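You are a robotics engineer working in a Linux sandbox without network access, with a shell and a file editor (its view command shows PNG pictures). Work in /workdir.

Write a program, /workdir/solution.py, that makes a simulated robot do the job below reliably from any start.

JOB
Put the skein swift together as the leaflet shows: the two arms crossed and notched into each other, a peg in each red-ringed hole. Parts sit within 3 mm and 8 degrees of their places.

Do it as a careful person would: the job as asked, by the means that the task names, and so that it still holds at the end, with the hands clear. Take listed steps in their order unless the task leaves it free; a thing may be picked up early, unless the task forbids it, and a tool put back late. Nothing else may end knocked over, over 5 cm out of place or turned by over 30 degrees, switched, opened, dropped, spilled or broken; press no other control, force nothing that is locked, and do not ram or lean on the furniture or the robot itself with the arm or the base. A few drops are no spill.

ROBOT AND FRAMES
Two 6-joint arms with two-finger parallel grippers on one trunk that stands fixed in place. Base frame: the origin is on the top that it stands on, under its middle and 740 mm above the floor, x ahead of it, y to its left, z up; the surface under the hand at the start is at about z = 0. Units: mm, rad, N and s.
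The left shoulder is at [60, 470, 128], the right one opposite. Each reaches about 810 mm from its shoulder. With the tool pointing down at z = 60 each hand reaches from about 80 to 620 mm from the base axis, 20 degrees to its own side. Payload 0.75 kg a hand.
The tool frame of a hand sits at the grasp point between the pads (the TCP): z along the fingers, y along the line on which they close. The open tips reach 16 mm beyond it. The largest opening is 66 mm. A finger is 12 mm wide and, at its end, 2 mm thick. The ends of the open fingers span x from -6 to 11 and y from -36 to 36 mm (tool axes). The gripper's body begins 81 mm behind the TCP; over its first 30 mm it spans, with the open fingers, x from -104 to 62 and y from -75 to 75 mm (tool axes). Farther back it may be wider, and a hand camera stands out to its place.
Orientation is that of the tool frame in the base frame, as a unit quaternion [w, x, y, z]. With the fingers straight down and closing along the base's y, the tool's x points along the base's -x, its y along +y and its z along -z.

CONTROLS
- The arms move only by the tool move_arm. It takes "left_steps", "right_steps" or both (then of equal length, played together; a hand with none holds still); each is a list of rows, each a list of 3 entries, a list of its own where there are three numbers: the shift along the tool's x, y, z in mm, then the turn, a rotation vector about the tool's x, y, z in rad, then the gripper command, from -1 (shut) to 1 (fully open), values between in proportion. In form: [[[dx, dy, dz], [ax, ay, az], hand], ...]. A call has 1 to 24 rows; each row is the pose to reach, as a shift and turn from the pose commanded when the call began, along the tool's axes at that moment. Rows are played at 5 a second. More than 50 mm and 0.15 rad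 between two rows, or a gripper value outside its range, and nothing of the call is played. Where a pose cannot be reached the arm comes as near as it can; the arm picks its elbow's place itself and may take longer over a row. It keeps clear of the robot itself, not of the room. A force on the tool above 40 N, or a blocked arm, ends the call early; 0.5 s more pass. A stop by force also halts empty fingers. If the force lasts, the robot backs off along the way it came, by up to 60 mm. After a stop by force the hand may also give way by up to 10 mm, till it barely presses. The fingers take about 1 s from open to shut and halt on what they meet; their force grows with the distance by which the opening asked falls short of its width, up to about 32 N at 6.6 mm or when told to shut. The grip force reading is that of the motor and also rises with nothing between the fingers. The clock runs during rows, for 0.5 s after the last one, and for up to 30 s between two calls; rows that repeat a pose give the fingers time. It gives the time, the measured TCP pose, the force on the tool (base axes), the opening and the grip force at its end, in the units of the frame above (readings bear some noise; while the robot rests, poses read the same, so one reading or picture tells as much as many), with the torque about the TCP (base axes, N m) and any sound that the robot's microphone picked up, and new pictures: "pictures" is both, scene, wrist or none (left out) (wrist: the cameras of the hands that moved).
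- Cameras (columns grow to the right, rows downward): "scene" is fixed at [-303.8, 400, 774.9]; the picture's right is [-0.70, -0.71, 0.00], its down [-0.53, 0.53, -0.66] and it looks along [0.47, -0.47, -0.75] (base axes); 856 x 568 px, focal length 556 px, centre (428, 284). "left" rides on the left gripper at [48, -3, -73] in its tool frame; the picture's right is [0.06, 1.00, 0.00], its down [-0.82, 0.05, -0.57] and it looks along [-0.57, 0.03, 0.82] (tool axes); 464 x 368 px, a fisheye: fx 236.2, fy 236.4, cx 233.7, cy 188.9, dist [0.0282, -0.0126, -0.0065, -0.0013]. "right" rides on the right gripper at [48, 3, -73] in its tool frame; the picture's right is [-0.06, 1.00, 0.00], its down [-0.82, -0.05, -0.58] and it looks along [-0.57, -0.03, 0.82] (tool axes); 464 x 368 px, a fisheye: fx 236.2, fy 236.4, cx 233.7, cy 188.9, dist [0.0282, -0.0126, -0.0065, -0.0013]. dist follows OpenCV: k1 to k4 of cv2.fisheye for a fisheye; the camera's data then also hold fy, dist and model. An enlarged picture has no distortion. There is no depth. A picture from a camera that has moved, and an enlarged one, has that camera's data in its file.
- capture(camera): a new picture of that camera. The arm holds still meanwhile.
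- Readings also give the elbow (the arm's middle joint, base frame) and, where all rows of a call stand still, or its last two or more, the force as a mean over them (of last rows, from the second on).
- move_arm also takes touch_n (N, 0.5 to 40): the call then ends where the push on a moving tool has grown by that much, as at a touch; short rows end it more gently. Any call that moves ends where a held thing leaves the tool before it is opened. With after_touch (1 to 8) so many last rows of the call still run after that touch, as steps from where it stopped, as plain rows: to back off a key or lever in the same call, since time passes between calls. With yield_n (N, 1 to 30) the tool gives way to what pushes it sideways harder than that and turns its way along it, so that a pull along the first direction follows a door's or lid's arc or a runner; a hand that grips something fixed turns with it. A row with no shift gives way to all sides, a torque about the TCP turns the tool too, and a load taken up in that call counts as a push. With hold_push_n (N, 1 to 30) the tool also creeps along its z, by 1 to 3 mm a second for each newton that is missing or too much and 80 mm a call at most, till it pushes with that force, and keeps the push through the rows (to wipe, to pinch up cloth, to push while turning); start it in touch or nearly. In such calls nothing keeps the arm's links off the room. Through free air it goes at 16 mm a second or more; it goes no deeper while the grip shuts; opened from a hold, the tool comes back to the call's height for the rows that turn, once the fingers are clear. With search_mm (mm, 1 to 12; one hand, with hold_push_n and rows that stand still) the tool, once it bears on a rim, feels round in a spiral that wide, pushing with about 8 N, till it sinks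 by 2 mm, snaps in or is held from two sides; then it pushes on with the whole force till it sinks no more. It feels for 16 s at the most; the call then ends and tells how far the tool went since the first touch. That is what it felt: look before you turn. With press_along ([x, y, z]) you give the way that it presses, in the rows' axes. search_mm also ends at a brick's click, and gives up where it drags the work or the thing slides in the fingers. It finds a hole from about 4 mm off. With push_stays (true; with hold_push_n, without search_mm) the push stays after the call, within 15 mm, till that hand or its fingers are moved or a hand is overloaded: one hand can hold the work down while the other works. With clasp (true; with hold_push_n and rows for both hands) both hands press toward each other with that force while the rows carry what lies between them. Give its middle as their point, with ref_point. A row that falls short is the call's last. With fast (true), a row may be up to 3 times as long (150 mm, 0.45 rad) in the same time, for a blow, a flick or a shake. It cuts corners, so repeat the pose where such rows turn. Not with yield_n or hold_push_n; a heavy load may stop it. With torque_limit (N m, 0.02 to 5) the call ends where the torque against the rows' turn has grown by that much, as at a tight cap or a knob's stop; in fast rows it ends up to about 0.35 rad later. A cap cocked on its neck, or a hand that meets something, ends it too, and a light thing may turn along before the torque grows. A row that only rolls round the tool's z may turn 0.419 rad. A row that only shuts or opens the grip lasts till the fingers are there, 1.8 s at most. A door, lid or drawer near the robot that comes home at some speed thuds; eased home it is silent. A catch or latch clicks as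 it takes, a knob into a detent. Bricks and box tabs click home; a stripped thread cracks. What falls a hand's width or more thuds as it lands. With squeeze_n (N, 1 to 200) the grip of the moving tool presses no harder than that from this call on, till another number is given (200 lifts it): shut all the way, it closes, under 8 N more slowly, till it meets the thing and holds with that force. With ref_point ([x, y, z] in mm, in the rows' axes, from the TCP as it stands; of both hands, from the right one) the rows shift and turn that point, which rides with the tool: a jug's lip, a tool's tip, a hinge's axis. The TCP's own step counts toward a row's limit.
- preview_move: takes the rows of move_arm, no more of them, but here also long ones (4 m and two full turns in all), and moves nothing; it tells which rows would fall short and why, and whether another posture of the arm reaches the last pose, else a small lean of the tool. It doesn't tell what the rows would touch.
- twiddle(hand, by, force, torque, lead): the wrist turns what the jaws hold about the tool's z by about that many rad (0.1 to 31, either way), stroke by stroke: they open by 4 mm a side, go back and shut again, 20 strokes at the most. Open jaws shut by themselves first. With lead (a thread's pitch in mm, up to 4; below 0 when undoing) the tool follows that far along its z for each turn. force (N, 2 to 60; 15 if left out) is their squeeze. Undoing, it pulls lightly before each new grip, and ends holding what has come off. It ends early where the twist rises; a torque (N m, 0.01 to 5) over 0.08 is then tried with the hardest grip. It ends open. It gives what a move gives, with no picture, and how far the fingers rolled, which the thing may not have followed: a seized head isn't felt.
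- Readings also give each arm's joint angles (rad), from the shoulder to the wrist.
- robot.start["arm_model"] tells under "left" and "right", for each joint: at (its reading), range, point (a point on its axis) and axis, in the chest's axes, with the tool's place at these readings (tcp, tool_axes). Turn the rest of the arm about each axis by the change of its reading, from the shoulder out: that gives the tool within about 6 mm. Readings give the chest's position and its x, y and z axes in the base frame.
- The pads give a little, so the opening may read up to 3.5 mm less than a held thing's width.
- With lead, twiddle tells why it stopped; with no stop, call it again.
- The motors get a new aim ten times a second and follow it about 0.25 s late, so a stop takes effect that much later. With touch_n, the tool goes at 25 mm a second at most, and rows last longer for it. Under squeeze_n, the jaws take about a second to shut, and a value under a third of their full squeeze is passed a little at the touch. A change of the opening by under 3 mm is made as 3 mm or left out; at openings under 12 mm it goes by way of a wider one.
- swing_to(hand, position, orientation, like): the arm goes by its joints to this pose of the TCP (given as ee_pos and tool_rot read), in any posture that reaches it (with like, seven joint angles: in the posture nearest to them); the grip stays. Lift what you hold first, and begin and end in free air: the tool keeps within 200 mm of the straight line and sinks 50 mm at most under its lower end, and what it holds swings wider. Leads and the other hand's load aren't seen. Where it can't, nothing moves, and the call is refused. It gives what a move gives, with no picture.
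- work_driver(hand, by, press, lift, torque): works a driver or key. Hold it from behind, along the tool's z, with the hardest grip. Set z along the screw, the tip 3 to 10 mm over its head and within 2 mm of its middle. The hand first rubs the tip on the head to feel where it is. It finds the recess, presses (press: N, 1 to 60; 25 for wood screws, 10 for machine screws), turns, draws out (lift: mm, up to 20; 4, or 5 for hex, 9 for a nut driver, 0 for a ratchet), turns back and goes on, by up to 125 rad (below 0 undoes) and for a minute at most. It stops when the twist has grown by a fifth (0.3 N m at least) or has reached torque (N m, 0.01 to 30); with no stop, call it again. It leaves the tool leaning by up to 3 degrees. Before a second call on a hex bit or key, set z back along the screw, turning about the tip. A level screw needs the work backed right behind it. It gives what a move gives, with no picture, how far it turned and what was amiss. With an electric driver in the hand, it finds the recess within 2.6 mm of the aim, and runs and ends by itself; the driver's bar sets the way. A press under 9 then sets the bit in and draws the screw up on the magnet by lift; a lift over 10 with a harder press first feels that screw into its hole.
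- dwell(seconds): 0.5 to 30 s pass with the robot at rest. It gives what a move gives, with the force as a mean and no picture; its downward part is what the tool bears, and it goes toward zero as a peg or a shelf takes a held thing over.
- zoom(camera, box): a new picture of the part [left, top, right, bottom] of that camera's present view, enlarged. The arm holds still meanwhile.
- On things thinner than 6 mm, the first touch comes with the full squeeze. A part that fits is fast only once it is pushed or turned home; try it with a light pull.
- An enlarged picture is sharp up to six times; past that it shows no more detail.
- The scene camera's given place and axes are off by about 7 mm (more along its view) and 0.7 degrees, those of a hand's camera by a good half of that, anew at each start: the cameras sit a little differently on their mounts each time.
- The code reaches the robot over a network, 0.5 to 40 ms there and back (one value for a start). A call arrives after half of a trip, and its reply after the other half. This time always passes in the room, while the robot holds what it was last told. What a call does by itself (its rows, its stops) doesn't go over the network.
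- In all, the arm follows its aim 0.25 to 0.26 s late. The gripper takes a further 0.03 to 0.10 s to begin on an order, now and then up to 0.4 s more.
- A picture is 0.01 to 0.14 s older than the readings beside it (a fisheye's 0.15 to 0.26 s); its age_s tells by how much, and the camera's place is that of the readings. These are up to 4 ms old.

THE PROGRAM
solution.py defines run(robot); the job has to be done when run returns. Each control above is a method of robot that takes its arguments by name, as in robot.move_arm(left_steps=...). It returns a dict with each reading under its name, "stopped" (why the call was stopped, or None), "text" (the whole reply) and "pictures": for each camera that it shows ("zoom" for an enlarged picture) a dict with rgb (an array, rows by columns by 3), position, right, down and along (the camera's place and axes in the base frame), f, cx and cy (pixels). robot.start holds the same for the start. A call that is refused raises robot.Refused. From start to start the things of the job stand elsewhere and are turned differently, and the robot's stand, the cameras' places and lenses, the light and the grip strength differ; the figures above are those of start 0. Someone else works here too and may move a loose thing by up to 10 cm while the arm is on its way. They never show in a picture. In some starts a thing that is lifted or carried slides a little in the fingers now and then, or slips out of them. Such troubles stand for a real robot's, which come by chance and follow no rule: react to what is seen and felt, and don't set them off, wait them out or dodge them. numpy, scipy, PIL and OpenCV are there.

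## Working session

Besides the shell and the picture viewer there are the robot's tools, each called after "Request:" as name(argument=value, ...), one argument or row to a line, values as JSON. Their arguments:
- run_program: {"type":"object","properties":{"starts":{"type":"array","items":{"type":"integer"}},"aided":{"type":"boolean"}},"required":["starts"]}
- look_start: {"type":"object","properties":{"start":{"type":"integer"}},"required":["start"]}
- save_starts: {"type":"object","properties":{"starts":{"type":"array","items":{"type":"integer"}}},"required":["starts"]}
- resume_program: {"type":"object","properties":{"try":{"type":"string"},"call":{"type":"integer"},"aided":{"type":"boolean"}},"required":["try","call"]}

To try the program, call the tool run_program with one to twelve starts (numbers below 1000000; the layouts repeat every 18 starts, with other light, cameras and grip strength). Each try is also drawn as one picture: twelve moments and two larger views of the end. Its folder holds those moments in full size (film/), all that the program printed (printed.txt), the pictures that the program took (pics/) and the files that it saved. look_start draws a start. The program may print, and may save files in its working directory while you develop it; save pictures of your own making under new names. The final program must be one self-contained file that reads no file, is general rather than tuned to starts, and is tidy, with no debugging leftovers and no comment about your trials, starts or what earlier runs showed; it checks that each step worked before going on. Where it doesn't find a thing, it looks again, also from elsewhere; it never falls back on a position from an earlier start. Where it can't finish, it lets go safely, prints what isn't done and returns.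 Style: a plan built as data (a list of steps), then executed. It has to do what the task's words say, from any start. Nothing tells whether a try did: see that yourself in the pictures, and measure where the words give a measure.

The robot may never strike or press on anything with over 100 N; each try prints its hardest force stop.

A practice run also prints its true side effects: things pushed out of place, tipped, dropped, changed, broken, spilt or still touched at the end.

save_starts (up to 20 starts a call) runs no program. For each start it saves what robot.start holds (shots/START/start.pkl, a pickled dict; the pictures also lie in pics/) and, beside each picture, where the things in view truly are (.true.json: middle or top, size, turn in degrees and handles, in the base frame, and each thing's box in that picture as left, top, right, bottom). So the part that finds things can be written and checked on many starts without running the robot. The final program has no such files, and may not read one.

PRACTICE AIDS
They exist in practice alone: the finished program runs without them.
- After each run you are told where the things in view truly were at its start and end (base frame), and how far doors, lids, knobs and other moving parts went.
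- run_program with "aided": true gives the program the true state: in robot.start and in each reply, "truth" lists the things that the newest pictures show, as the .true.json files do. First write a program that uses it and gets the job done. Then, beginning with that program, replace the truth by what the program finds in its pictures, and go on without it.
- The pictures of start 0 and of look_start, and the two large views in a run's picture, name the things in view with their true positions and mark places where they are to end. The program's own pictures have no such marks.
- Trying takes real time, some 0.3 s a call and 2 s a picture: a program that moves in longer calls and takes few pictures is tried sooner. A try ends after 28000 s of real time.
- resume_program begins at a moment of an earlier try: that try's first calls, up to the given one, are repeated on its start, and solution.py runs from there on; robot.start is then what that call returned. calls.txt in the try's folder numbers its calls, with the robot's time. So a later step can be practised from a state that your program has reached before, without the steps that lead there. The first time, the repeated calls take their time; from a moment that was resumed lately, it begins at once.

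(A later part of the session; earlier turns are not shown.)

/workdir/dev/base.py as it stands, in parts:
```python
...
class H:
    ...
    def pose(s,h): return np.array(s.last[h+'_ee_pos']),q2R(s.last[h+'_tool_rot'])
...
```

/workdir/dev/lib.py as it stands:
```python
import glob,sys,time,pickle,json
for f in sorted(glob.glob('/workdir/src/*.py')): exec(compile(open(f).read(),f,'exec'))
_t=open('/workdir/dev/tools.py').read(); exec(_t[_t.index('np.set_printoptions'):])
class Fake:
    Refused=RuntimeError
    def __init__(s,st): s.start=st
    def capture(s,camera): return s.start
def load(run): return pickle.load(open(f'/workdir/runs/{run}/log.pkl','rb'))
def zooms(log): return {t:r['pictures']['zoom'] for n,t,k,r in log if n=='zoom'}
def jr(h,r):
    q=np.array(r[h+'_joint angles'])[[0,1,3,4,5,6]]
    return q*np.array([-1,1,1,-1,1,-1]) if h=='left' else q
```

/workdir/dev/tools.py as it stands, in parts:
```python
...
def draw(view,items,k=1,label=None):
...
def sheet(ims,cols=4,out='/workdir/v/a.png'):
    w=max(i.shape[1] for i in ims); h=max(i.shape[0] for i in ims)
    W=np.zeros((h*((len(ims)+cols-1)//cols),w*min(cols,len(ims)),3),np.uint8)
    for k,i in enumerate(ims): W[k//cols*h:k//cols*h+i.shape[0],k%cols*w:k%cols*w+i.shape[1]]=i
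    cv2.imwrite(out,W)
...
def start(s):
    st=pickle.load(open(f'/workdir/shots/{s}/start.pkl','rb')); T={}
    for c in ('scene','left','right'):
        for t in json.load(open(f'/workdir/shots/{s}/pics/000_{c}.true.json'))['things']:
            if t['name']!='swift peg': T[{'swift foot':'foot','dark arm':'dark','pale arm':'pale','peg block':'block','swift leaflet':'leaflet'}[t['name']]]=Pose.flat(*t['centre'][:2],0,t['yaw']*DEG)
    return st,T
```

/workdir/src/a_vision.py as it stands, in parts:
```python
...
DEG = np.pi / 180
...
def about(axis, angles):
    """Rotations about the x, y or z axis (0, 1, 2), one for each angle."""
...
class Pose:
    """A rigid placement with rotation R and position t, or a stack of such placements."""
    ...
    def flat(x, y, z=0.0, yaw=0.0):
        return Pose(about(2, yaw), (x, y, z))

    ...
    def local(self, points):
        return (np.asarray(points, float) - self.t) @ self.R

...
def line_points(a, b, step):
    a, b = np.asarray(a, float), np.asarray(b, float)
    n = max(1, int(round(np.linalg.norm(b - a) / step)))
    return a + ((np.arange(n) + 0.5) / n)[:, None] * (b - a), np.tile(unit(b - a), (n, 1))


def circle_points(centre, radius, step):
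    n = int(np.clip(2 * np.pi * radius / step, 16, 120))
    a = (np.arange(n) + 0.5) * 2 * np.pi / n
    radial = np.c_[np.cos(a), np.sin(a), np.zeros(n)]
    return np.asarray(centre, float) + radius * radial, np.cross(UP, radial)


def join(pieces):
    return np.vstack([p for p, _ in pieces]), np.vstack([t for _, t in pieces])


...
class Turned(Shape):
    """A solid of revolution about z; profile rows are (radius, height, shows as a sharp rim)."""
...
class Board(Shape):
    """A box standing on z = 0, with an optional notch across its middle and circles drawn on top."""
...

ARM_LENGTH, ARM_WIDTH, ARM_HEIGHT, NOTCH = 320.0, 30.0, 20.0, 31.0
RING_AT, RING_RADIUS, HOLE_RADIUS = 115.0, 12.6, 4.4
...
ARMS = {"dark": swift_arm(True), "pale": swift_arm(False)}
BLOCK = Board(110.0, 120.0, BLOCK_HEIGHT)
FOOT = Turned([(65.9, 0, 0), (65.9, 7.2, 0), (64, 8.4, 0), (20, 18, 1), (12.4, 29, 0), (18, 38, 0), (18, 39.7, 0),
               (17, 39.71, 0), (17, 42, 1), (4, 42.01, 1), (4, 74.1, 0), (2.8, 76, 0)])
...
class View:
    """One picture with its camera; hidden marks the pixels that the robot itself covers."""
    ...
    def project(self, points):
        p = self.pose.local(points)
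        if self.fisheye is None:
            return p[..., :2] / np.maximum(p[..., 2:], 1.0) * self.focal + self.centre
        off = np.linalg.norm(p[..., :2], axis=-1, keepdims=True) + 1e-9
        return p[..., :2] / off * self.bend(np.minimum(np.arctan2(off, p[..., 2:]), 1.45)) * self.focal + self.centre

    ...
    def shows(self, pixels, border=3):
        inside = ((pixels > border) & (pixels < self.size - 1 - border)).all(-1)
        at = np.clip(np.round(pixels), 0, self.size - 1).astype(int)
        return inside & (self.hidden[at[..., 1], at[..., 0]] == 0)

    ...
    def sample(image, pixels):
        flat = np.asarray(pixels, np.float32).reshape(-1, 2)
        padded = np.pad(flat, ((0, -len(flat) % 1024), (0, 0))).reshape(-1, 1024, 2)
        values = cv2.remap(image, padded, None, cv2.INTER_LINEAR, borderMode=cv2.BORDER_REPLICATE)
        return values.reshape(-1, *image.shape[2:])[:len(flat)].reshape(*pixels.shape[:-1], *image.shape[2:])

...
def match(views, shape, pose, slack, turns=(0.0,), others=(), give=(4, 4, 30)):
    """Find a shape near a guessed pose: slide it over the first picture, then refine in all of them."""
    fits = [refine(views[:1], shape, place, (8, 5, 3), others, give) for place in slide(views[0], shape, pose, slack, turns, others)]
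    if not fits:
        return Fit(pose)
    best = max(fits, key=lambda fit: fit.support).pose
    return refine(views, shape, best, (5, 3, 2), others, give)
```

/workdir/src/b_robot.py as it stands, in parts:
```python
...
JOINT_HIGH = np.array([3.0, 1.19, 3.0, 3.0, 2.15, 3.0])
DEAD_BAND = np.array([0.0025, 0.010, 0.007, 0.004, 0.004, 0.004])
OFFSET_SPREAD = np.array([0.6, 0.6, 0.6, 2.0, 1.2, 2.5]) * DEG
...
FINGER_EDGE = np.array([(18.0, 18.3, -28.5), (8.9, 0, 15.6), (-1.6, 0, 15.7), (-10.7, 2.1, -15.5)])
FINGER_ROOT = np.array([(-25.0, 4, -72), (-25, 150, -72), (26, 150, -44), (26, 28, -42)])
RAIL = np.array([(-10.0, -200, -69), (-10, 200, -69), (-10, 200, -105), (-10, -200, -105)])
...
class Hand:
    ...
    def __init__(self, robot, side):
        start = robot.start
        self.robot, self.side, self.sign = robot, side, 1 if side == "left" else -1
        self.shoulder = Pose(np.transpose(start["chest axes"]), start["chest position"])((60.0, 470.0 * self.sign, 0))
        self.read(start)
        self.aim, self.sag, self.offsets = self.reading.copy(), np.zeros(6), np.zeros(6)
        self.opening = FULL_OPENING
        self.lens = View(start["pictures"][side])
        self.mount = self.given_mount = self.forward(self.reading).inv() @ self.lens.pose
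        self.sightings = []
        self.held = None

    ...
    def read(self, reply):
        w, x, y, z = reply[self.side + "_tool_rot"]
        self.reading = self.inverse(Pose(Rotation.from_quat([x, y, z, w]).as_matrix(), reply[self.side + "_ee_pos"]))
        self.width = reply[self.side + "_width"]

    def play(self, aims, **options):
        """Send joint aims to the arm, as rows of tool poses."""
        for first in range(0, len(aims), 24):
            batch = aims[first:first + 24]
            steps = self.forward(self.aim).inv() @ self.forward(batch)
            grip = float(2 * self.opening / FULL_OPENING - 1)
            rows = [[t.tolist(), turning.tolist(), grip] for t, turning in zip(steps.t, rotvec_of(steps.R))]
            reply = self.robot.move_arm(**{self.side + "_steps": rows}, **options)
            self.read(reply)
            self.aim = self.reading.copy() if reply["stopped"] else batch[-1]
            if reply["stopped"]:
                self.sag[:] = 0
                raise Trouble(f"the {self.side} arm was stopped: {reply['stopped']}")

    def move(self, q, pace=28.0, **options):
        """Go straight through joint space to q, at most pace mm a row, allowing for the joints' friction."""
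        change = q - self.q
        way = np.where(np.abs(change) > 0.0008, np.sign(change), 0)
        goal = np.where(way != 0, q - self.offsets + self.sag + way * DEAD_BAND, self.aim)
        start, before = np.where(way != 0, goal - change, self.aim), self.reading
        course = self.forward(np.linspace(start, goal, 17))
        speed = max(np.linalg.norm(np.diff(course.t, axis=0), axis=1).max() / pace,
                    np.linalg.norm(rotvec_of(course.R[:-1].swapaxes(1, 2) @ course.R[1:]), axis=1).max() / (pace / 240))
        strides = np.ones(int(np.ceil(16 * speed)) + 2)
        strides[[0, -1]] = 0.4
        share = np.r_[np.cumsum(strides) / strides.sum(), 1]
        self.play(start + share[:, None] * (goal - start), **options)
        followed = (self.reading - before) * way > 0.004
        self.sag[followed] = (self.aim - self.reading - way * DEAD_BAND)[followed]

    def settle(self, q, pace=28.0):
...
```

```bash
cd /workdir && python3 - <<'E'
s=open('src/b_robot.py').read()
s=s.replace("self.aim, self.sag, self.offsets = self.reading.copy(), np.zeros(6), np.zeros(6)","self.aim, self.offsets = self.reading, np.zeros(6)")
s=s.replace('''            self.aim = self.reading.copy() if reply["stopped"] else batch[-1]
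            if reply["stopped"]:
                self.sag[:] = 0
''','''            self.aim = self.reading if reply["stopped"] else batch[-1]
            if reply["stopped"]:
''')
s=s.replace('''    def move(self, q, pace=28.0, **options):
        """Go straight through joint space to q, at most pace mm a row, allowing for the joints' friction."""''','''    def move(self, q, pace=28.0, may_touch=False):
        """Go straight through joint space to q, at most pace mm a row.

        A joint trails its aim by its dead band. After a free move that tells what the arm's aim is.
        """''')
s=s.replace("q - self.offsets + self.sag + way * DEAD_BAND","q - self.offsets + way * DEAD_BAND")
s=s.replace('''(goal - start), **options)
        followed = (self.reading - before) * way > 0.004
        self.sag[followed] = (self.aim - self.reading - way * DEAD_BAND)[followed]
''','''(goal - start))
        if not may_touch:
            followed = (self.reading - before) * way > 0.005
            self.aim = self.reading + np.where(followed, way * DEAD_BAND, np.clip(self.aim - self.reading, -DEAD_BAND, DEAD_BAND))
''')
s=s.replace("DEAD_BAND = np.array([0.0025, 0.010, 0.007, 0.004, 0.004, 0.004])","DEAD_BAND = np.array([0.002, 0.0095, 0.006, 0.003, 0.003, 0.003])")
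s=s.replace("def play(self, aims, **options):","def play(self, aims):").replace('''rows}, **options)''','''rows})''')
open('src/b_robot.py','w').write(s)
E
cat >> dev/lib.py <<'E'
def lookviews(s):
    D=pickle.load(open(sorted(glob.glob(f'/workdir/runs/*_start{s}/views.pkl'))[-1],'rb')); V={}
    for k,p in D.items():
        V[k]=View(p)
        if 'hidden' in p: V[k].hidden=p['hidden']
    return V
E
python3 - <<'E'
exec(open('/workdir/dev/lib.py').read())
ims=[]
for s in (2,8,13):
    V=lookviews(s); st,T=start(s); it=[(ARMS['dark'],T['dark']),(ARMS['pale'],T['pale']),(FOOT,T['foot']),(BLOCK,T['block'])]
    for k in (('left',0),('left',1),('right',0),('right',2)): ims.append(draw(V[k],it,1,f'{s} {k}'))
sheet(ims,4)
E
```

```text
(no output)
```

View /workdir/v/a.png

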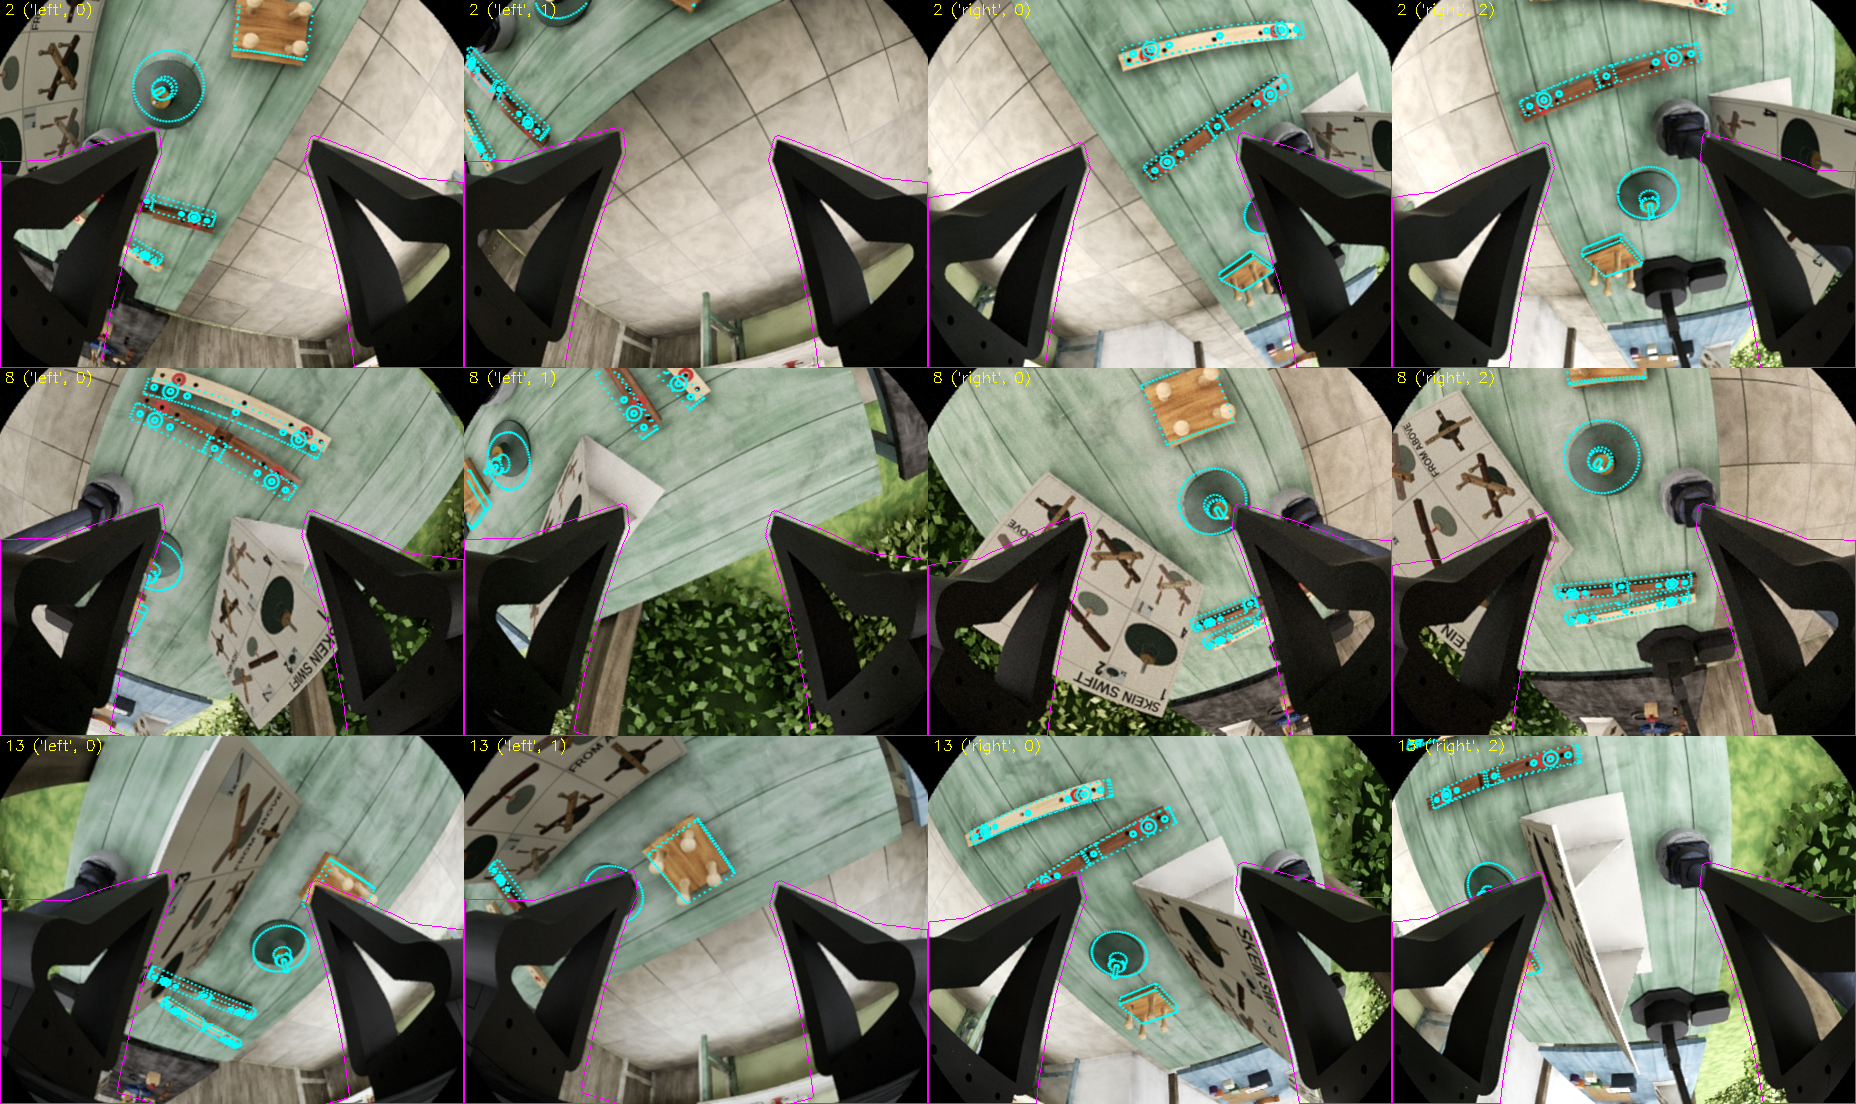

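```bash
cd /workdir && python3 - <<'E'
s=open('src/a_vision.py').read()
s=s.replace('''ARM_LENGTH, ARM_WIDTH''','''class Easel(Shape):
    """The leaflet: a sheet that leans back from the front edge of its base."""

    def __init__(self, width, depth, set_back, height):
        self.half, self.depth = width / 2, depth
        self.slant = np.hypot(set_back, height)
        self.face = Pose(about(0, -np.arctan2(set_back, height)), (0, -depth / 2, 0))

    def hides(self, points, eye):
        p, eye = self.face.local(points), self.face.local(eye)
        through = p + (eye - p) * (p[:, 1] / (p[:, 1] - eye[1]))[:, None]
        return (p[:, 1] * np.sign(eye[1]) < -1) & (np.abs(through[:, 0]) < self.half) & (through[:, 2] < self.slant)

    def edges(self, eye, step):
        section = [self.face((0, 0, self.slant)), self.face.t, np.array([0, self.depth / 2, 0])]
        across = np.array([self.half, 0, 0])
        return join([line_points(p - across, p + across, 2 * step) for p in section] +
                    [line_points(a + side, b + side, 2 * step) for side in (across, -across) for a, b in zip(section, section[1:])])


ARM_LENGTH, ARM_WIDTH''')
s=s.replace('''FOOT = Turned(''','''LEAFLET = Easel(420.0, 192.0, 141.0, 265.0)
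FOOT = Turned(''')
s+='''

# ---------------------------------------------------------------- searching the whole table by colour

def ramp(values, low, high):
    return np.clip((values - low) / (high - low), 0, 1)


def grid(xs, ys, zs):
    return np.array(list(itertools.product(xs, ys, zs)), float)


def both(*values):
    return [sign * v for v in values for sign in (-1, 1)]


def colours(view):
    """For each pixel, how much it looks like each material; nothing where the robot's black body is."""
    lab = cv2.GaussianBlur(view.lab, (0, 0), 0.7)
    known = (view.hidden == 0) & (lab[..., 0] > 14)
    stand = view.project(grid(range(0, 200, 15), range(-380, 381, 15), [0]))
    table = view.sample(lab, stand)[view.shows(stand) & (view.sample(lab, stand)[:, 0] > 25)]
    L, a, b = np.moveaxis(lab - np.median(table if len(table) > 60 else lab[known], axis=0), -1, 0)
    red, wood = ramp(lab[..., 1], 24, 36), ramp(a + 0.5 * b, 6, 15)
    classes = {"red": red, "wood": wood, "yellow": ramp(b, 8, 17) * wood * (1 - red), "dim": ramp(-L, 4, 14) * (1 - wood),
               "table": ramp(np.hypot(a, 0.6 * b), 7, 3) * ramp(-L, 35, 25), "paper": ramp(a, 3, 6) * ramp(a + b, 24, 16)}
    return {name: (share * known).astype(np.float32) for name, share in classes.items()}


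ARM_LOOKS = [("red", 1.0, np.vstack([circle_points((x, 0, 20), 8.5, 9)[0][::2] for x in both(RING_AT)])),
             ("red", -0.5, grid(both(30, 70), [0], [20])),
             ("wood", 0.6, grid(both(25, 45, 65, 97, 133, 154), both(7), [20])),
             ("wood", -0.4, np.vstack([grid(both(20, 80, 140), both(36), [10]), grid(both(185), [0], [10])]))]
BLOCK_LOOKS = [("yellow", 1.5, grid(both(15, 46), both(17, 50), [24])),
               ("wood", -1.2, np.vstack([grid(both(75), both(0, 45), [12]), grid(both(0, 40), both(80), [12])]))]
FOOT_LOOKS = [("dim", 1.0, np.vstack([circle_points((0, 0, 10), r, 30)[0] for r in (40, 56)])),
              ("table", 0.3, circle_points((0, 0, 0), 84, 30)[0]),
              ("dim", -1.0, circle_points((0, 0, 0), 84, 30)[0]),
              ("yellow", 0.6, circle_points((0, 0, 42), 10, 30)[0])]
LEAFLET_LOOKS = [("paper", 1.2, LEAFLET.face(grid(both(30, 90, 150, 198), [0], [10, 80, 150, 220, 288]))),
                 ("table", 0.6, grid(both(30, 90, 150, 198), [-110], [0])),
                 ("paper", -0.6, LEAFLET.face(np.vstack([grid(both(228), [0], [10, 80, 150]), grid(both(60, 180), [0], [320])])))]
LYING_PEG_LOOKS = [("wood", 1.5, grid(range(15, 81, 8), both(3), [10])),
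                   ("wood", -1.5, np.vstack([grid(range(5, 90, 20), both(24), [5]), grid([-18, 103], both(5), [5])]))]
TABLE_STEP = 5.0
TABLE_X, TABLE_Y = np.arange(-450, 800, TABLE_STEP), np.arange(-650, 650, TABLE_STEP)


def likely_places(view, looks, turns, level=0.0, keep=3):
    """The (score, pose) of the places on the table where the picture's colours best fit a thing's looks."""
    classes, plans = colours(view), {}
    x, y = np.meshgrid(TABLE_X, TABLE_Y, indexing="ij")
    margin = 60

    def from_above(name, height):
        if (name, height) not in plans:
            points = np.stack([x, y, np.full_like(x, level + height)], -1)
            pixels = view.project(points)
            seen = view.shows(pixels) & (view.pose.local(points)[..., 2] > 20)
            plans[name, height] = np.pad(view.sample(classes[name], pixels) * seen, margin)
        return plans[name, height]

    scores = np.zeros((len(turns),) + x.shape, np.float32)
    for score, yaw in zip(scores, turns):
        for name, weight, points in looks:
            cells = np.round(points @ about(2, yaw).T / TABLE_STEP).astype(int)[:, :2] + margin
            for (i, j), height in zip(cells, points[:, 2].round()):
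                score += from_above(name, height)[i:i + x.shape[0], j:j + x.shape[1]] * np.float32(weight / len(points))
    best, places = scores.max(0), []
    for _ in range(keep):
        i, j = np.unravel_index(best.argmax(), best.shape)
        places.append((best[i, j], Pose.flat(x[i, j], y[i, j], level, turns[scores[:, i, j].argmax()])))
        best[np.hypot(x - x[i, j], y - y[i, j]) < 45] = -np.inf
    return places
'''
open('src/a_vision.py','w').write(s)
s=open('src/b_robot.py').read()
s=s.replace("FINGER_ROOT = np.array([(-25.0, 4, -72),","FINGER_ROOT = np.array([(-25.0, 1, -72),")
open('src/b_robot.py','w').write(s)
E
cat > dev/d1.py <<'E'
exec(open('/workdir/dev/lib.py').read())
K={'arm':(ARMS['dark'],ARM_LOOKS,np.arange(0,180,3)*DEG),'block':(BLOCK,BLOCK_LOOKS,np.arange(0,180,10)*DEG),'foot':(FOOT,FOOT_LOOKS,[0.]),'leaflet':(LEAFLET,LEAFLET_LOOKS,np.arange(0,360,6)*DEG)}
name=sys.argv[1]; shape,looks,turns=K[name]; good=[];bad=[]
for s in range(18):
    st,T=start(s); V={'s0':View(st['pictures']['scene'])}
    if s in (2,3,5,8,13,16): V.update(lookviews(s))
    tr=[T[k] for k in (('dark','pale') if name=='arm' else (name,)) if k in T]; out=[]
    for k,v in V.items():
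        o=[]
        for sc,p in likely_places(v,looks,turns):
            if sc<0.6: continue
            f=match([v],shape,p,12,np.array([-3,0,3])*DEG if name!='foot' else (0,),give=(2,2,6))
            d=min([np.linalg.norm((f.pose.t-t.t)[:2]) for t in tr],default=0); ok=d<40
            (good if ok else bad).append((sc,f.support)); 
            if not ok or len(sys.argv)>2: o.append(f"{'' if ok else 'X'}{sc:.2f}/{f.support:.2f}"+(f"({d:.0f})" if tr else str(f.pose.t[:2].round())))
            else: o.append(f"{sc:.1f}/{f.support:.1f}")
        out.append(' '.join(o))
    print(s,' | '.join(out))
E
time python3 dev/d1.py arm; python3 dev/d1.py foot; python3 dev/d1.py block
```

```text
Traceback (most recent call last):
  File "/workdir/dev/d1.py", line 1, in <module>
    exec(open('/workdir/dev/lib.py').read())
    ~~~~^^^^^^^^^^^^^^^^^^^^^^^^^^^^^^^^^^^^
  File "<string>", line 2, in <module>
  File "/workdir/src/a_vision.py", line 220
    return Board(class Easel(Shape):
                 ^^^^^
SyntaxError: invalid syntax

real	0m0.067s
user	0m0.047s
sys	0m0.013s
Traceback (most recent call last):
  File "/workdir/dev/d1.py", line 1, in <module>
    exec(open('/workdir/dev/lib.py').read())
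    ~~~~^^^^^^^^^^^^^^^^^^^^^^^^^^^^^^^^^^^^
  File "<string>", line 2, in <module>
  File "/workdir/src/a_vision.py", line 220
    return Board(class Easel(Shape):
                 ^^^^^
SyntaxError: invalid syntax
Traceback (most recent call last):
  File "/workdir/dev/d1.py", line 1, in <module>
    exec(open('/workdir/dev/lib.py').read())
    ~~~~^^^^^^^^^^^^^^^^^^^^^^^^^^^^^^^^^^^^
  File "<string>", line 2, in <module>
  File "/workdir/src/a_vision.py", line 220
    return Board(class Easel(Shape):
                 ^^^^^
SyntaxError: invalid syntax
```

```bash
cd /workdir && python3 - <<'E'
s=open('src/a_vision.py').read()
i=s.index('    return Board(class Easel'); j=s.index('ARM_LENGTH, ARM_WIDTH',i)
s=s[:i]+'    return Board('+s[j:]
open('src/a_vision.py','w').write(s)
E
git init -q . 2>/dev/null; printf 'runs\nshots\nv\npics\nstart0\n__pycache__\n*.pkl\n' > .gitignore; git add -A >/dev/null 2>&1; git -c user.name=a -c user.email=a@b commit -qm wip 2>&1 | tail -1
(time python3 dev/d1.py arm) > /tmp/o1 2>&1 & (python3 dev/d1.py foot; python3 dev/d1.py block) > /tmp/o2 2>&1; wait; cat /tmp/o1 /tmp/o2
```

```text
bash: line 105: git: command not found
0 1.6/1.0 1.5/0.8 0.9/0.4
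1 1.0/0.7 0.8/0.7 X0.71/0.54(239)
2 0.8/0.6 0.7/0.6 X0.60/0.36(59) | 1.3/0.9 1.3/1.0 X0.93/0.39(64) | 0.8/0.9 X0.71/0.44(235) X0.69/0.29(227) | 1.3/0.9 X0.68/0.71(241) 0.7/0.4 | 1.6/1.0 1.3/0.8 X0.96/0.42(48) | 1.6/1.0 1.4/0.9 X0.74/0.41(71) | 0.9/0.9 X0.69/0.37(237) X0.63/0.30(231) | 1.6/1.0 X0.73/0.35(240) X0.70/0.30(230)
3  |  | 1.6/0.9 0.7/0.9 X0.69/0.45(225) | 1.4/1.0 0.6/0.9 X0.62/0.36(144) | 1.3/1.0 X0.64/0.34(181) X0.62/0.58(116) | 1.3/0.8 X0.64/0.51(95) X0.61/0.67(116) | 0.9/0.8 X0.61/0.54(125) X0.60/0.45(93) | 1.0/0.7 0.9/0.9 X0.72/0.35(65)
4 1.5/0.8 1.0/0.8 X0.81/0.41(66)
5 0.9/0.6 0.8/0.5 X0.67/0.49(219) | 1.5/1.0 1.4/0.8 X0.66/0.51(219) | 1.4/0.9 1.4/0.9 X0.69/0.38(223) | 1.5/1.0 0.7/1.0 X0.66/0.39(151) | 1.3/1.0 0.7/0.9 X0.67/0.46(196) |  | 0.9/0.8 0.7/0.3 0.7/0.3 | 0.8/0.9 X0.67/0.33(118) X0.66/0.38(63)
6 1.4/1.0 X0.74/0.37(50) X0.66/0.32(221)
7 1.5/1.0 X0.71/0.39(42) 0.7/0.5
8 1.3/0.9 1.1/0.9 X0.67/0.37(238) | 1.3/0.9 1.1/0.8 X0.67/0.36(238) | 1.6/1.0 1.3/0.9 X0.69/0.51(236) | 0.7/0.9 X0.66/0.36(223) 0.7/0.9 | 0.9/0.9 X0.64/0.37(247) X0.62/0.38(179) | 0.8/0.8 0.7/0.5 X0.67/0.42(214) | 0.8/0.7 X0.67/0.35(167) X0.66/0.33(99) | 1.5/0.9 1.4/0.7 X0.70/0.31(196)
9 1.2/0.8 0.9/0.8 X0.65/0.36(59)
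10 1.1/0.8 0.8/0.8 X0.64/0.42(239)
11 1.4/0.9 1.0/0.6 X0.74/0.31(231)
12 1.4/0.9 0.7/0.5 X0.72/0.48(243)
13 1.0/1.0 0.9/0.9 X0.60/0.39(65) | 1.0/1.0 0.8/0.9 X0.62/0.41(65) | 0.8/0.5 X0.62/0.22(187) |  | 0.7/0.6 0.6/0.6 | 1.4/1.0 1.3/0.9 X0.62/0.31(222) | 1.5/1.0 0.7/0.9 X0.63/0.45(180) | 1.5/0.9 X0.67/0.40(217) X0.67/0.58(222)
14 1.2/1.0 1.1/0.8 X0.74/0.46(42)
15 1.3/1.0 0.8/0.4 X0.67/0.49(235)
16 1.1/0.6 0.8/0.5 X0.69/0.25(231) | 0.8/0.4 X0.71/0.37(235) X0.63/0.42(40) | X0.74/0.81(40) 0.7/0.8 X0.66/0.32(241) | X0.87/0.68(46) X0.61/0.39(148) X0.61/0.24(108) | 1.5/0.9 1.0/0.7 0.8/0.5 | 1.5/1.0 0.8/0.9 X0.75/0.49(44) | X0.68/0.37(240) 0.7/0.9 X0.64/0.31(238) | 1.6/1.0 X0.78/0.40(219) X0.70/0.33(212)
17 1.2/1.0 1.2/0.9 X0.71/0.40(48)

real	0m44.920s
user	0m42.074s
sys	0m0.874s
0 1.8/0.9 X1.01/0.41(196) X0.99/0.35(279)
1 1.5/0.9 X1.03/0.27(275) X1.02/0.30(213)
2 1.3/0.9 X1.16/0.44(220) X1.04/0.34(160) | 1.3/0.9 X1.16/0.43(218) X1.03/0.32(159) | 1.7/0.9 X1.06/0.30(226) X1.00/0.40(192) | X0.78/0.38(202) X0.68/0.30(273) X0.63/0.40(409) | 1.6/0.9 X0.82/0.43(471) X0.81/0.35(777) | X1.08/0.41(454) X1.04/0.47(211) X0.90/0.35(168) | 1.4/1.0 X0.95/0.43(194) X0.90/0.42(131) | 1.6/0.9 X1.03/0.47(205) X0.95/0.30(259)
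3 1.5/1.0 X1.03/0.49(365) X0.93/0.49(318) | 1.6/1.0 X1.02/0.46(369) X0.94/0.50(318) | 1.6/0.9 X0.98/0.40(205) X0.98/0.31(176) | 1.7/0.8 X1.02/0.36(188) X0.88/0.34(209) | 1.8/1.0 X1.01/0.45(236) X0.96/0.34(211) | 1.8/0.9 X0.98/0.38(230) X0.87/0.35(209) | 1.9/0.9 X0.87/0.28(123) X0.86/0.37(179) | 1.8/1.0 X0.94/0.30(215) X0.92/0.35(174)
4 1.8/0.9 X1.04/0.27(223) X1.00/0.26(251)
5 1.7/0.9 X1.05/0.40(190) X0.97/0.31(142) | 1.7/0.9 X1.00/0.44(192) X0.86/0.45(214) | 1.3/0.9 X1.00/0.35(201) X0.79/0.39(216) | 1.7/0.8 X0.88/0.34(154) X0.85/0.35(137) | 1.7/1.0 X1.03/0.37(181) X1.00/0.36(198) | 1.4/1.0 X0.86/0.23(175) X0.84/0.34(238) | 1.8/0.8 X0.92/0.36(210) X0.90/0.31(194) | 1.7/0.9 X1.03/0.30(188) X0.96/0.46(202)
6 1.7/0.9 X1.16/0.46(190) X0.95/0.35(168)
7 1.7/0.9 X0.98/0.42(185) X0.86/0.38(184)
8 1.6/0.9 X1.15/0.42(193) X0.92/0.50(236) | 1.6/0.9 X1.17/0.43(195) X0.91/0.52(235) | X0.92/0.22(309) X0.85/0.36(308) 0.8/0.9 | 1.8/0.9 X0.90/0.39(165) X0.84/0.36(331) | 1.8/0.9 X1.00/0.34(159) X0.89/0.37(179) | 1.7/0.9 X1.00/0.36(157) X0.89/0.37(181) | 1.7/0.9 X0.69/0.65(726) X0.67/0.57(713) | 1.9/0.9 X0.91/0.38(312) X0.84/0.39(197)
9 1.8/0.9 X1.07/0.24(279) X1.04/0.24(344)
10 1.7/0.9 X0.88/0.28(258) X0.87/0.26(233)
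11 1.8/0.9 X1.09/0.37(139) X0.95/0.28(285)
12 1.8/1.0 X1.11/0.42(177) X0.98/0.45(205)
13 1.3/0.9 X0.86/0.32(189) X0.80/0.30(400) | 1.1/0.9 X0.86/0.36(232) X0.80/0.30(400) | 1.5/0.9 X0.66/0.15(630) X0.62/0.36(193) | X0.69/0.37(190) X0.67/0.38(335) X0.66/0.32(149) | 1.3/0.8 X0.89/0.37(316) X0.88/0.49(317) | 1.2/0.9 X0.91/0.38(138) X0.84/0.32(123) | X0.62/0.22(245) X0.62/0.39(188) | X0.92/0.41(381) X0.84/0.35(283) X0.82/0.38(307)
14 1.6/0.9 X1.12/0.24(321) X0.92/0.41(219)
15 1.6/0.9 X1.04/0.47(249) X0.95/0.32(204)
16 1.4/0.8 X0.89/0.25(242) X0.86/0.31(168) | 1.4/0.9 X1.12/0.43(294) X0.95/0.32(251) | 1.8/0.8 X0.97/0.32(320) X0.97/0.49(168) | 1.6/0.9 X0.86/0.36(111) X0.84/0.33(287) | 1.8/0.9 X1.07/0.34(150) X0.97/0.38(277) | 1.7/0.9 X1.00/0.38(286) X0.91/0.36(157) | 1.8/0.9 X1.00/0.40(217) X0.86/0.30(190) | 1.8/0.9 X1.01/0.42(280) X0.94/0.33(144)
17 1.0/0.9 X0.82/0.39(191) X0.71/0.49(188)
0 1.3/1.0 0.8/0.6 X0.82/0.33(45)
1 1.4/0.8 0.9/0.5 X0.78/0.20(99)
2 1.2/0.8 X0.87/0.38(45) 0.9/0.9 | 1.2/0.8 X0.86/0.57(44) 0.9/0.9 | 1.4/0.9 X0.66/0.23(43) 0.6/0.3 |  |  | 1.2/0.9 X0.81/0.42(43) 0.8/0.9 | 0.9/1.0 0.8/0.5 X0.67/0.24(71) | 1.3/0.9 0.8/0.9 X0.77/0.45(43)
3 1.5/0.9 X0.82/0.68(58) 0.7/0.5 | 1.5/0.9 X0.82/0.70(59) X0.74/0.43(44) | X0.84/0.36(51) X0.67/0.33(92) X0.66/0.29(63) | X0.66/0.32(66) X0.65/1.00(47) | 1.4/0.9 0.8/0.9 0.8/0.6 | 1.5/0.8 0.6/0.6 X0.62/0.26(67) |  | 
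4 1.4/0.8 0.8/0.5 X0.77/0.24(43)
5 1.2/0.6 X0.79/0.48(49) 0.7/0.5 | 1.2/0.6 0.8/0.4 0.7/0.4 |  | 0.9/1.0 X0.84/0.24(76) | 1.4/0.9 X0.82/0.62(50) 0.8/0.5 | 1.4/0.9 X0.81/0.21(58) 0.7/0.3 | X0.60/0.28(428) | 
6 1.4/0.7 0.9/0.7 0.8/0.6
7 1.4/0.6 0.8/0.7 0.8/0.6
8 1.4/0.9 0.8/0.5 X0.82/0.65(48) | 1.4/0.9 0.8/0.5 X0.82/0.67(48) |  | 1.0/0.7 0.8/0.4 X0.66/0.27(59) | X1.44/0.82(42) 0.7/0.5 0.7/0.4 | 1.4/1.0 X0.72/0.58(44) X0.62/0.42(54) |  | 
9 1.5/0.7 0.8/0.3 0.8/0.2
10 1.4/0.9 X0.82/0.41(56) X0.73/0.28(63)
11 X1.46/0.82(59) 0.9/0.7 X0.82/0.79(81)
12 1.5/0.6 0.9/0.5 0.8/0.6
13 1.5/0.8 X0.74/0.48(45) X0.70/0.53(48) | 1.5/0.8 X0.76/0.46(45) 0.7/0.3 | 0.9/1.0 X0.72/0.63(49) | 1.3/0.9 0.8/0.3 X0.66/0.31(54) | 1.4/1.0 X0.83/0.51(53) 0.8/0.7 | 1.4/0.7 X0.81/0.73(42) 0.8/0.9 |  | 
14 1.5/0.9 0.8/0.6 0.7/0.4
15 X1.40/0.76(74) 1.0/0.5 X0.82/0.69(99)
16 X1.07/0.37(53) 0.7/0.4 X0.68/0.43(74) | 1.4/0.6 X0.88/0.38(62) 0.8/0.6 | 1.5/1.0 X0.75/0.58(64) X0.72/0.52(439) |  | 0.8/0.3 X0.65/0.37(75) | X1.40/0.84(46) 0.8/0.9 X0.75/0.40(49) | 1.4/0.5 X0.85/0.49(81) X0.82/0.51(41) | 1.5/0.8 0.8/0.6 X0.75/0.63(45)
17 1.3/0.9 X0.81/0.65(48) X0.65/0.58(56)
```

```bash
cd /workdir && mkdir -p bak && python3 dev/d1.py leaflet v
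```

```text
0 1.53/0.68(16) X1.41/0.59(58) X1.40/0.53(642)
1 1.42/0.72(12) 1.33/0.49(25) X1.32/0.59(58)
2 1.36/0.64[-341.  418.] 1.35/0.40[-212.  260.] 1.32/0.64[-313.  395.] | 1.36/0.63[-340.  418.] 1.35/0.42[-212.  258.] 1.32/0.65[-312.  394.] | 1.32/0.52[424. -89.] 1.31/0.50[ 435. -427.] 1.31/0.39[ 422. -151.] | 1.34/0.50[423. 267.] 1.26/0.51[422. 295.] 1.26/0.46[424. 208.] | 1.33/0.45[ 428. -437.] 1.27/0.35[  70. -500.] 1.26/0.21[ 295. -494.] | 1.38/0.40[422. 101.] 1.36/0.37[414. 410.] 1.35/0.12[465. 194.] | 1.31/0.40[ 424. -270.] 1.19/0.39[ 425. -338.] 1.18/0.45[ 423. -163.] | 1.50/0.59[421. 417.] 1.27/0.36[427. 489.] 1.26/0.56[423. 390.]
3 X1.18/0.33(204) X1.18/0.37(666) X1.17/0.49(712) | X1.17/0.44(714) X1.16/0.34(677) X1.14/0.40(751) | 1.43/0.90(4) 1.33/0.91(4) X1.28/0.41(75) | X0.93/0.59(206) X0.93/0.51(199) X0.90/0.28(203) | X1.13/0.51(476) X1.13/0.49(457) X1.11/0.39(438) | X1.21/0.46(657) X1.16/0.23(617) X1.15/0.55(163) | X1.37/0.54(81) 1.30/0.98(12) X1.27/0.56(134) | X1.28/0.38(704) X1.27/0.31(765) X1.24/0.35(729)
4 1.48/0.63(28) 1.45/0.66(9) X1.41/0.34(688)
5 1.42/0.61(19) X1.30/0.26(96) X1.30/0.44(220) | 1.53/0.87(23) 1.34/0.65(35) X1.31/0.41(220) | 1.54/0.89(19) 1.34/0.36(37) X1.29/0.40(55) | X0.83/0.28(310) X0.83/0.25(179) X0.83/0.19(293) | X1.27/0.35(220) X1.24/0.55(308) X1.23/0.37(158) | X1.17/0.52(175) 1.12/0.76(14) X1.12/0.47(653) | X1.16/0.62(214) 1.13/0.62(12) X1.08/0.45(168) | X1.33/0.33(694) X1.29/0.21(745) X1.28/0.38(719)
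6 1.47/0.80[-223.  133.] 1.44/0.27[456. 439.] 1.35/0.29[458. -75.]
7 1.45/0.72(6) X1.33/0.32(63) X1.29/0.70(676)
8 1.51/0.90(32) 1.35/0.91(32) X1.28/0.56(88) | 1.51/0.90(32) 1.35/0.91(32) X1.29/0.56(88) | X1.47/0.70(40) X1.38/0.42(82) 1.35/0.42(20) | X0.88/0.26(135) X0.87/0.40(167) X0.87/0.25(375) | X1.14/0.26(509) X1.09/0.24(453) X1.07/0.21(461) | 1.32/1.00(16) X1.30/0.58(115) 1.26/0.39(39) | 1.37/1.00(9) X1.24/0.18(99) X1.18/0.51(185) | X1.21/0.30(649) X1.20/0.36(577) X1.19/0.30(708)
9 X1.28/0.38(629) X1.28/0.42(82) X1.21/0.30(505)
10 X1.26/0.37(552) 1.24/0.77(14) X1.16/0.22(140)
11 X1.38/0.58(685) X1.31/0.27(78) X1.30/0.38(213)
12 1.40/0.78(16) X1.34/0.27(682) X1.29/0.37(178)
13 X0.76/0.40(175) X0.75/0.30(147) X0.75/0.25(82) | X0.77/0.26(74) X0.77/0.26(149) X0.75/0.26(278) | X0.72/0.43(170) X0.70/0.41(234) X0.70/0.33(109) | X0.70/0.27(145) X0.70/0.31(139) X0.69/0.29(250) | X1.29/0.27(708) X1.25/0.23(713) 1.21/0.84(16) | X1.20/0.42(632) X1.15/0.21(447) X1.15/0.63(463) | X0.68/0.32(139) X0.66/0.31(126) X0.64/0.32(132) | X1.26/0.58(334) X1.25/0.46(238) 1.19/0.74(6)
14 X1.23/0.32(552) 1.20/0.41(17) X1.20/0.20(506)
15 1.57/0.79(15) 1.45/0.60(24) X1.41/0.35(552)
16 1.40/0.94[-210.  -94.] 1.31/0.37[ 471. -179.] 1.29/0.55[-207. -120.] | 1.38/0.45[478. 424.] 1.27/0.67[-208.  -99.] 1.23/0.57[-211.   42.] | 1.30/0.44[ 499. -171.] 1.30/0.62[ 498. -122.] 1.29/0.28[ 435. -132.] | 1.40/0.40[472. 252.] 1.39/0.44[474. 296.] 1.33/0.46[479. 447.] | 1.39/0.61[ 489. -424.] 1.34/0.46[ 412. -431.] 1.27/0.53[ 474. -489.] | 1.33/0.58[497. 106.] 1.31/0.21[449. 158.] 1.29/0.42[497. 178.] | 1.25/0.41[ 478. -255.] 1.21/0.40[ 589. -240.] 1.20/0.50[ 473. -410.] | 1.35/0.20[446. 437.] 1.31/0.26[-29. 522.] 1.25/0.59[506. 414.]
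17 X0.79/0.40(293) X0.79/0.34(138) X0.78/0.35(198)
```

```bash
cd /workdir && python3 - <<'E'
exec(open('/workdir/dev/lib.py').read())
ims=[]
for s in (13,17,9,11,14,3):
    st,T=start(s); v=View(st['pictures']['scene']); c=colours(v)
    a=draw(v,[(LEAFLET,T['leaflet'])],1,str(s)); b=(np.dstack([c['paper'],c['table'],c['wood']])*255).astype(np.uint8)
    ims+=[cv2.resize(i,None,fx=.55,fy=.55,interpolation=cv2.INTER_AREA) for i in (a,b)]
    P=T['leaflet'](LEAFLET.face(grid(range(-200,200,10),[0],range(10,290,10)))); l=v.sample(v.lab,v.project(P)); l=l[l[:,0]>np.percentile(l[:,0],60)]
    t=v.sample(v.lab,v.project(grid(range(0,200,15),range(-380,381,15),[0]))); print(s,np.median(l,0),np.median(t[t[:,0]>25],0))
sheet(ims,4)
E
```

```text
13 [59.46 -1.56 11.25] [59.64 -1.92 10.09]
17 [39.99 -1.97 10.08] [43.04 -3.01  7.88]
9 [59.01 -3.56  6.08] [65.87 -8.91  1.93]
11 [78.31 -1.72  5.47] [ 73.09 -10.64   5.88]
14 [69.26 -2.02  8.09] [76.78 -7.62  5.  ]
3 [65.19 -3.1   8.23] [72.78 -8.45  5.7 ]
```

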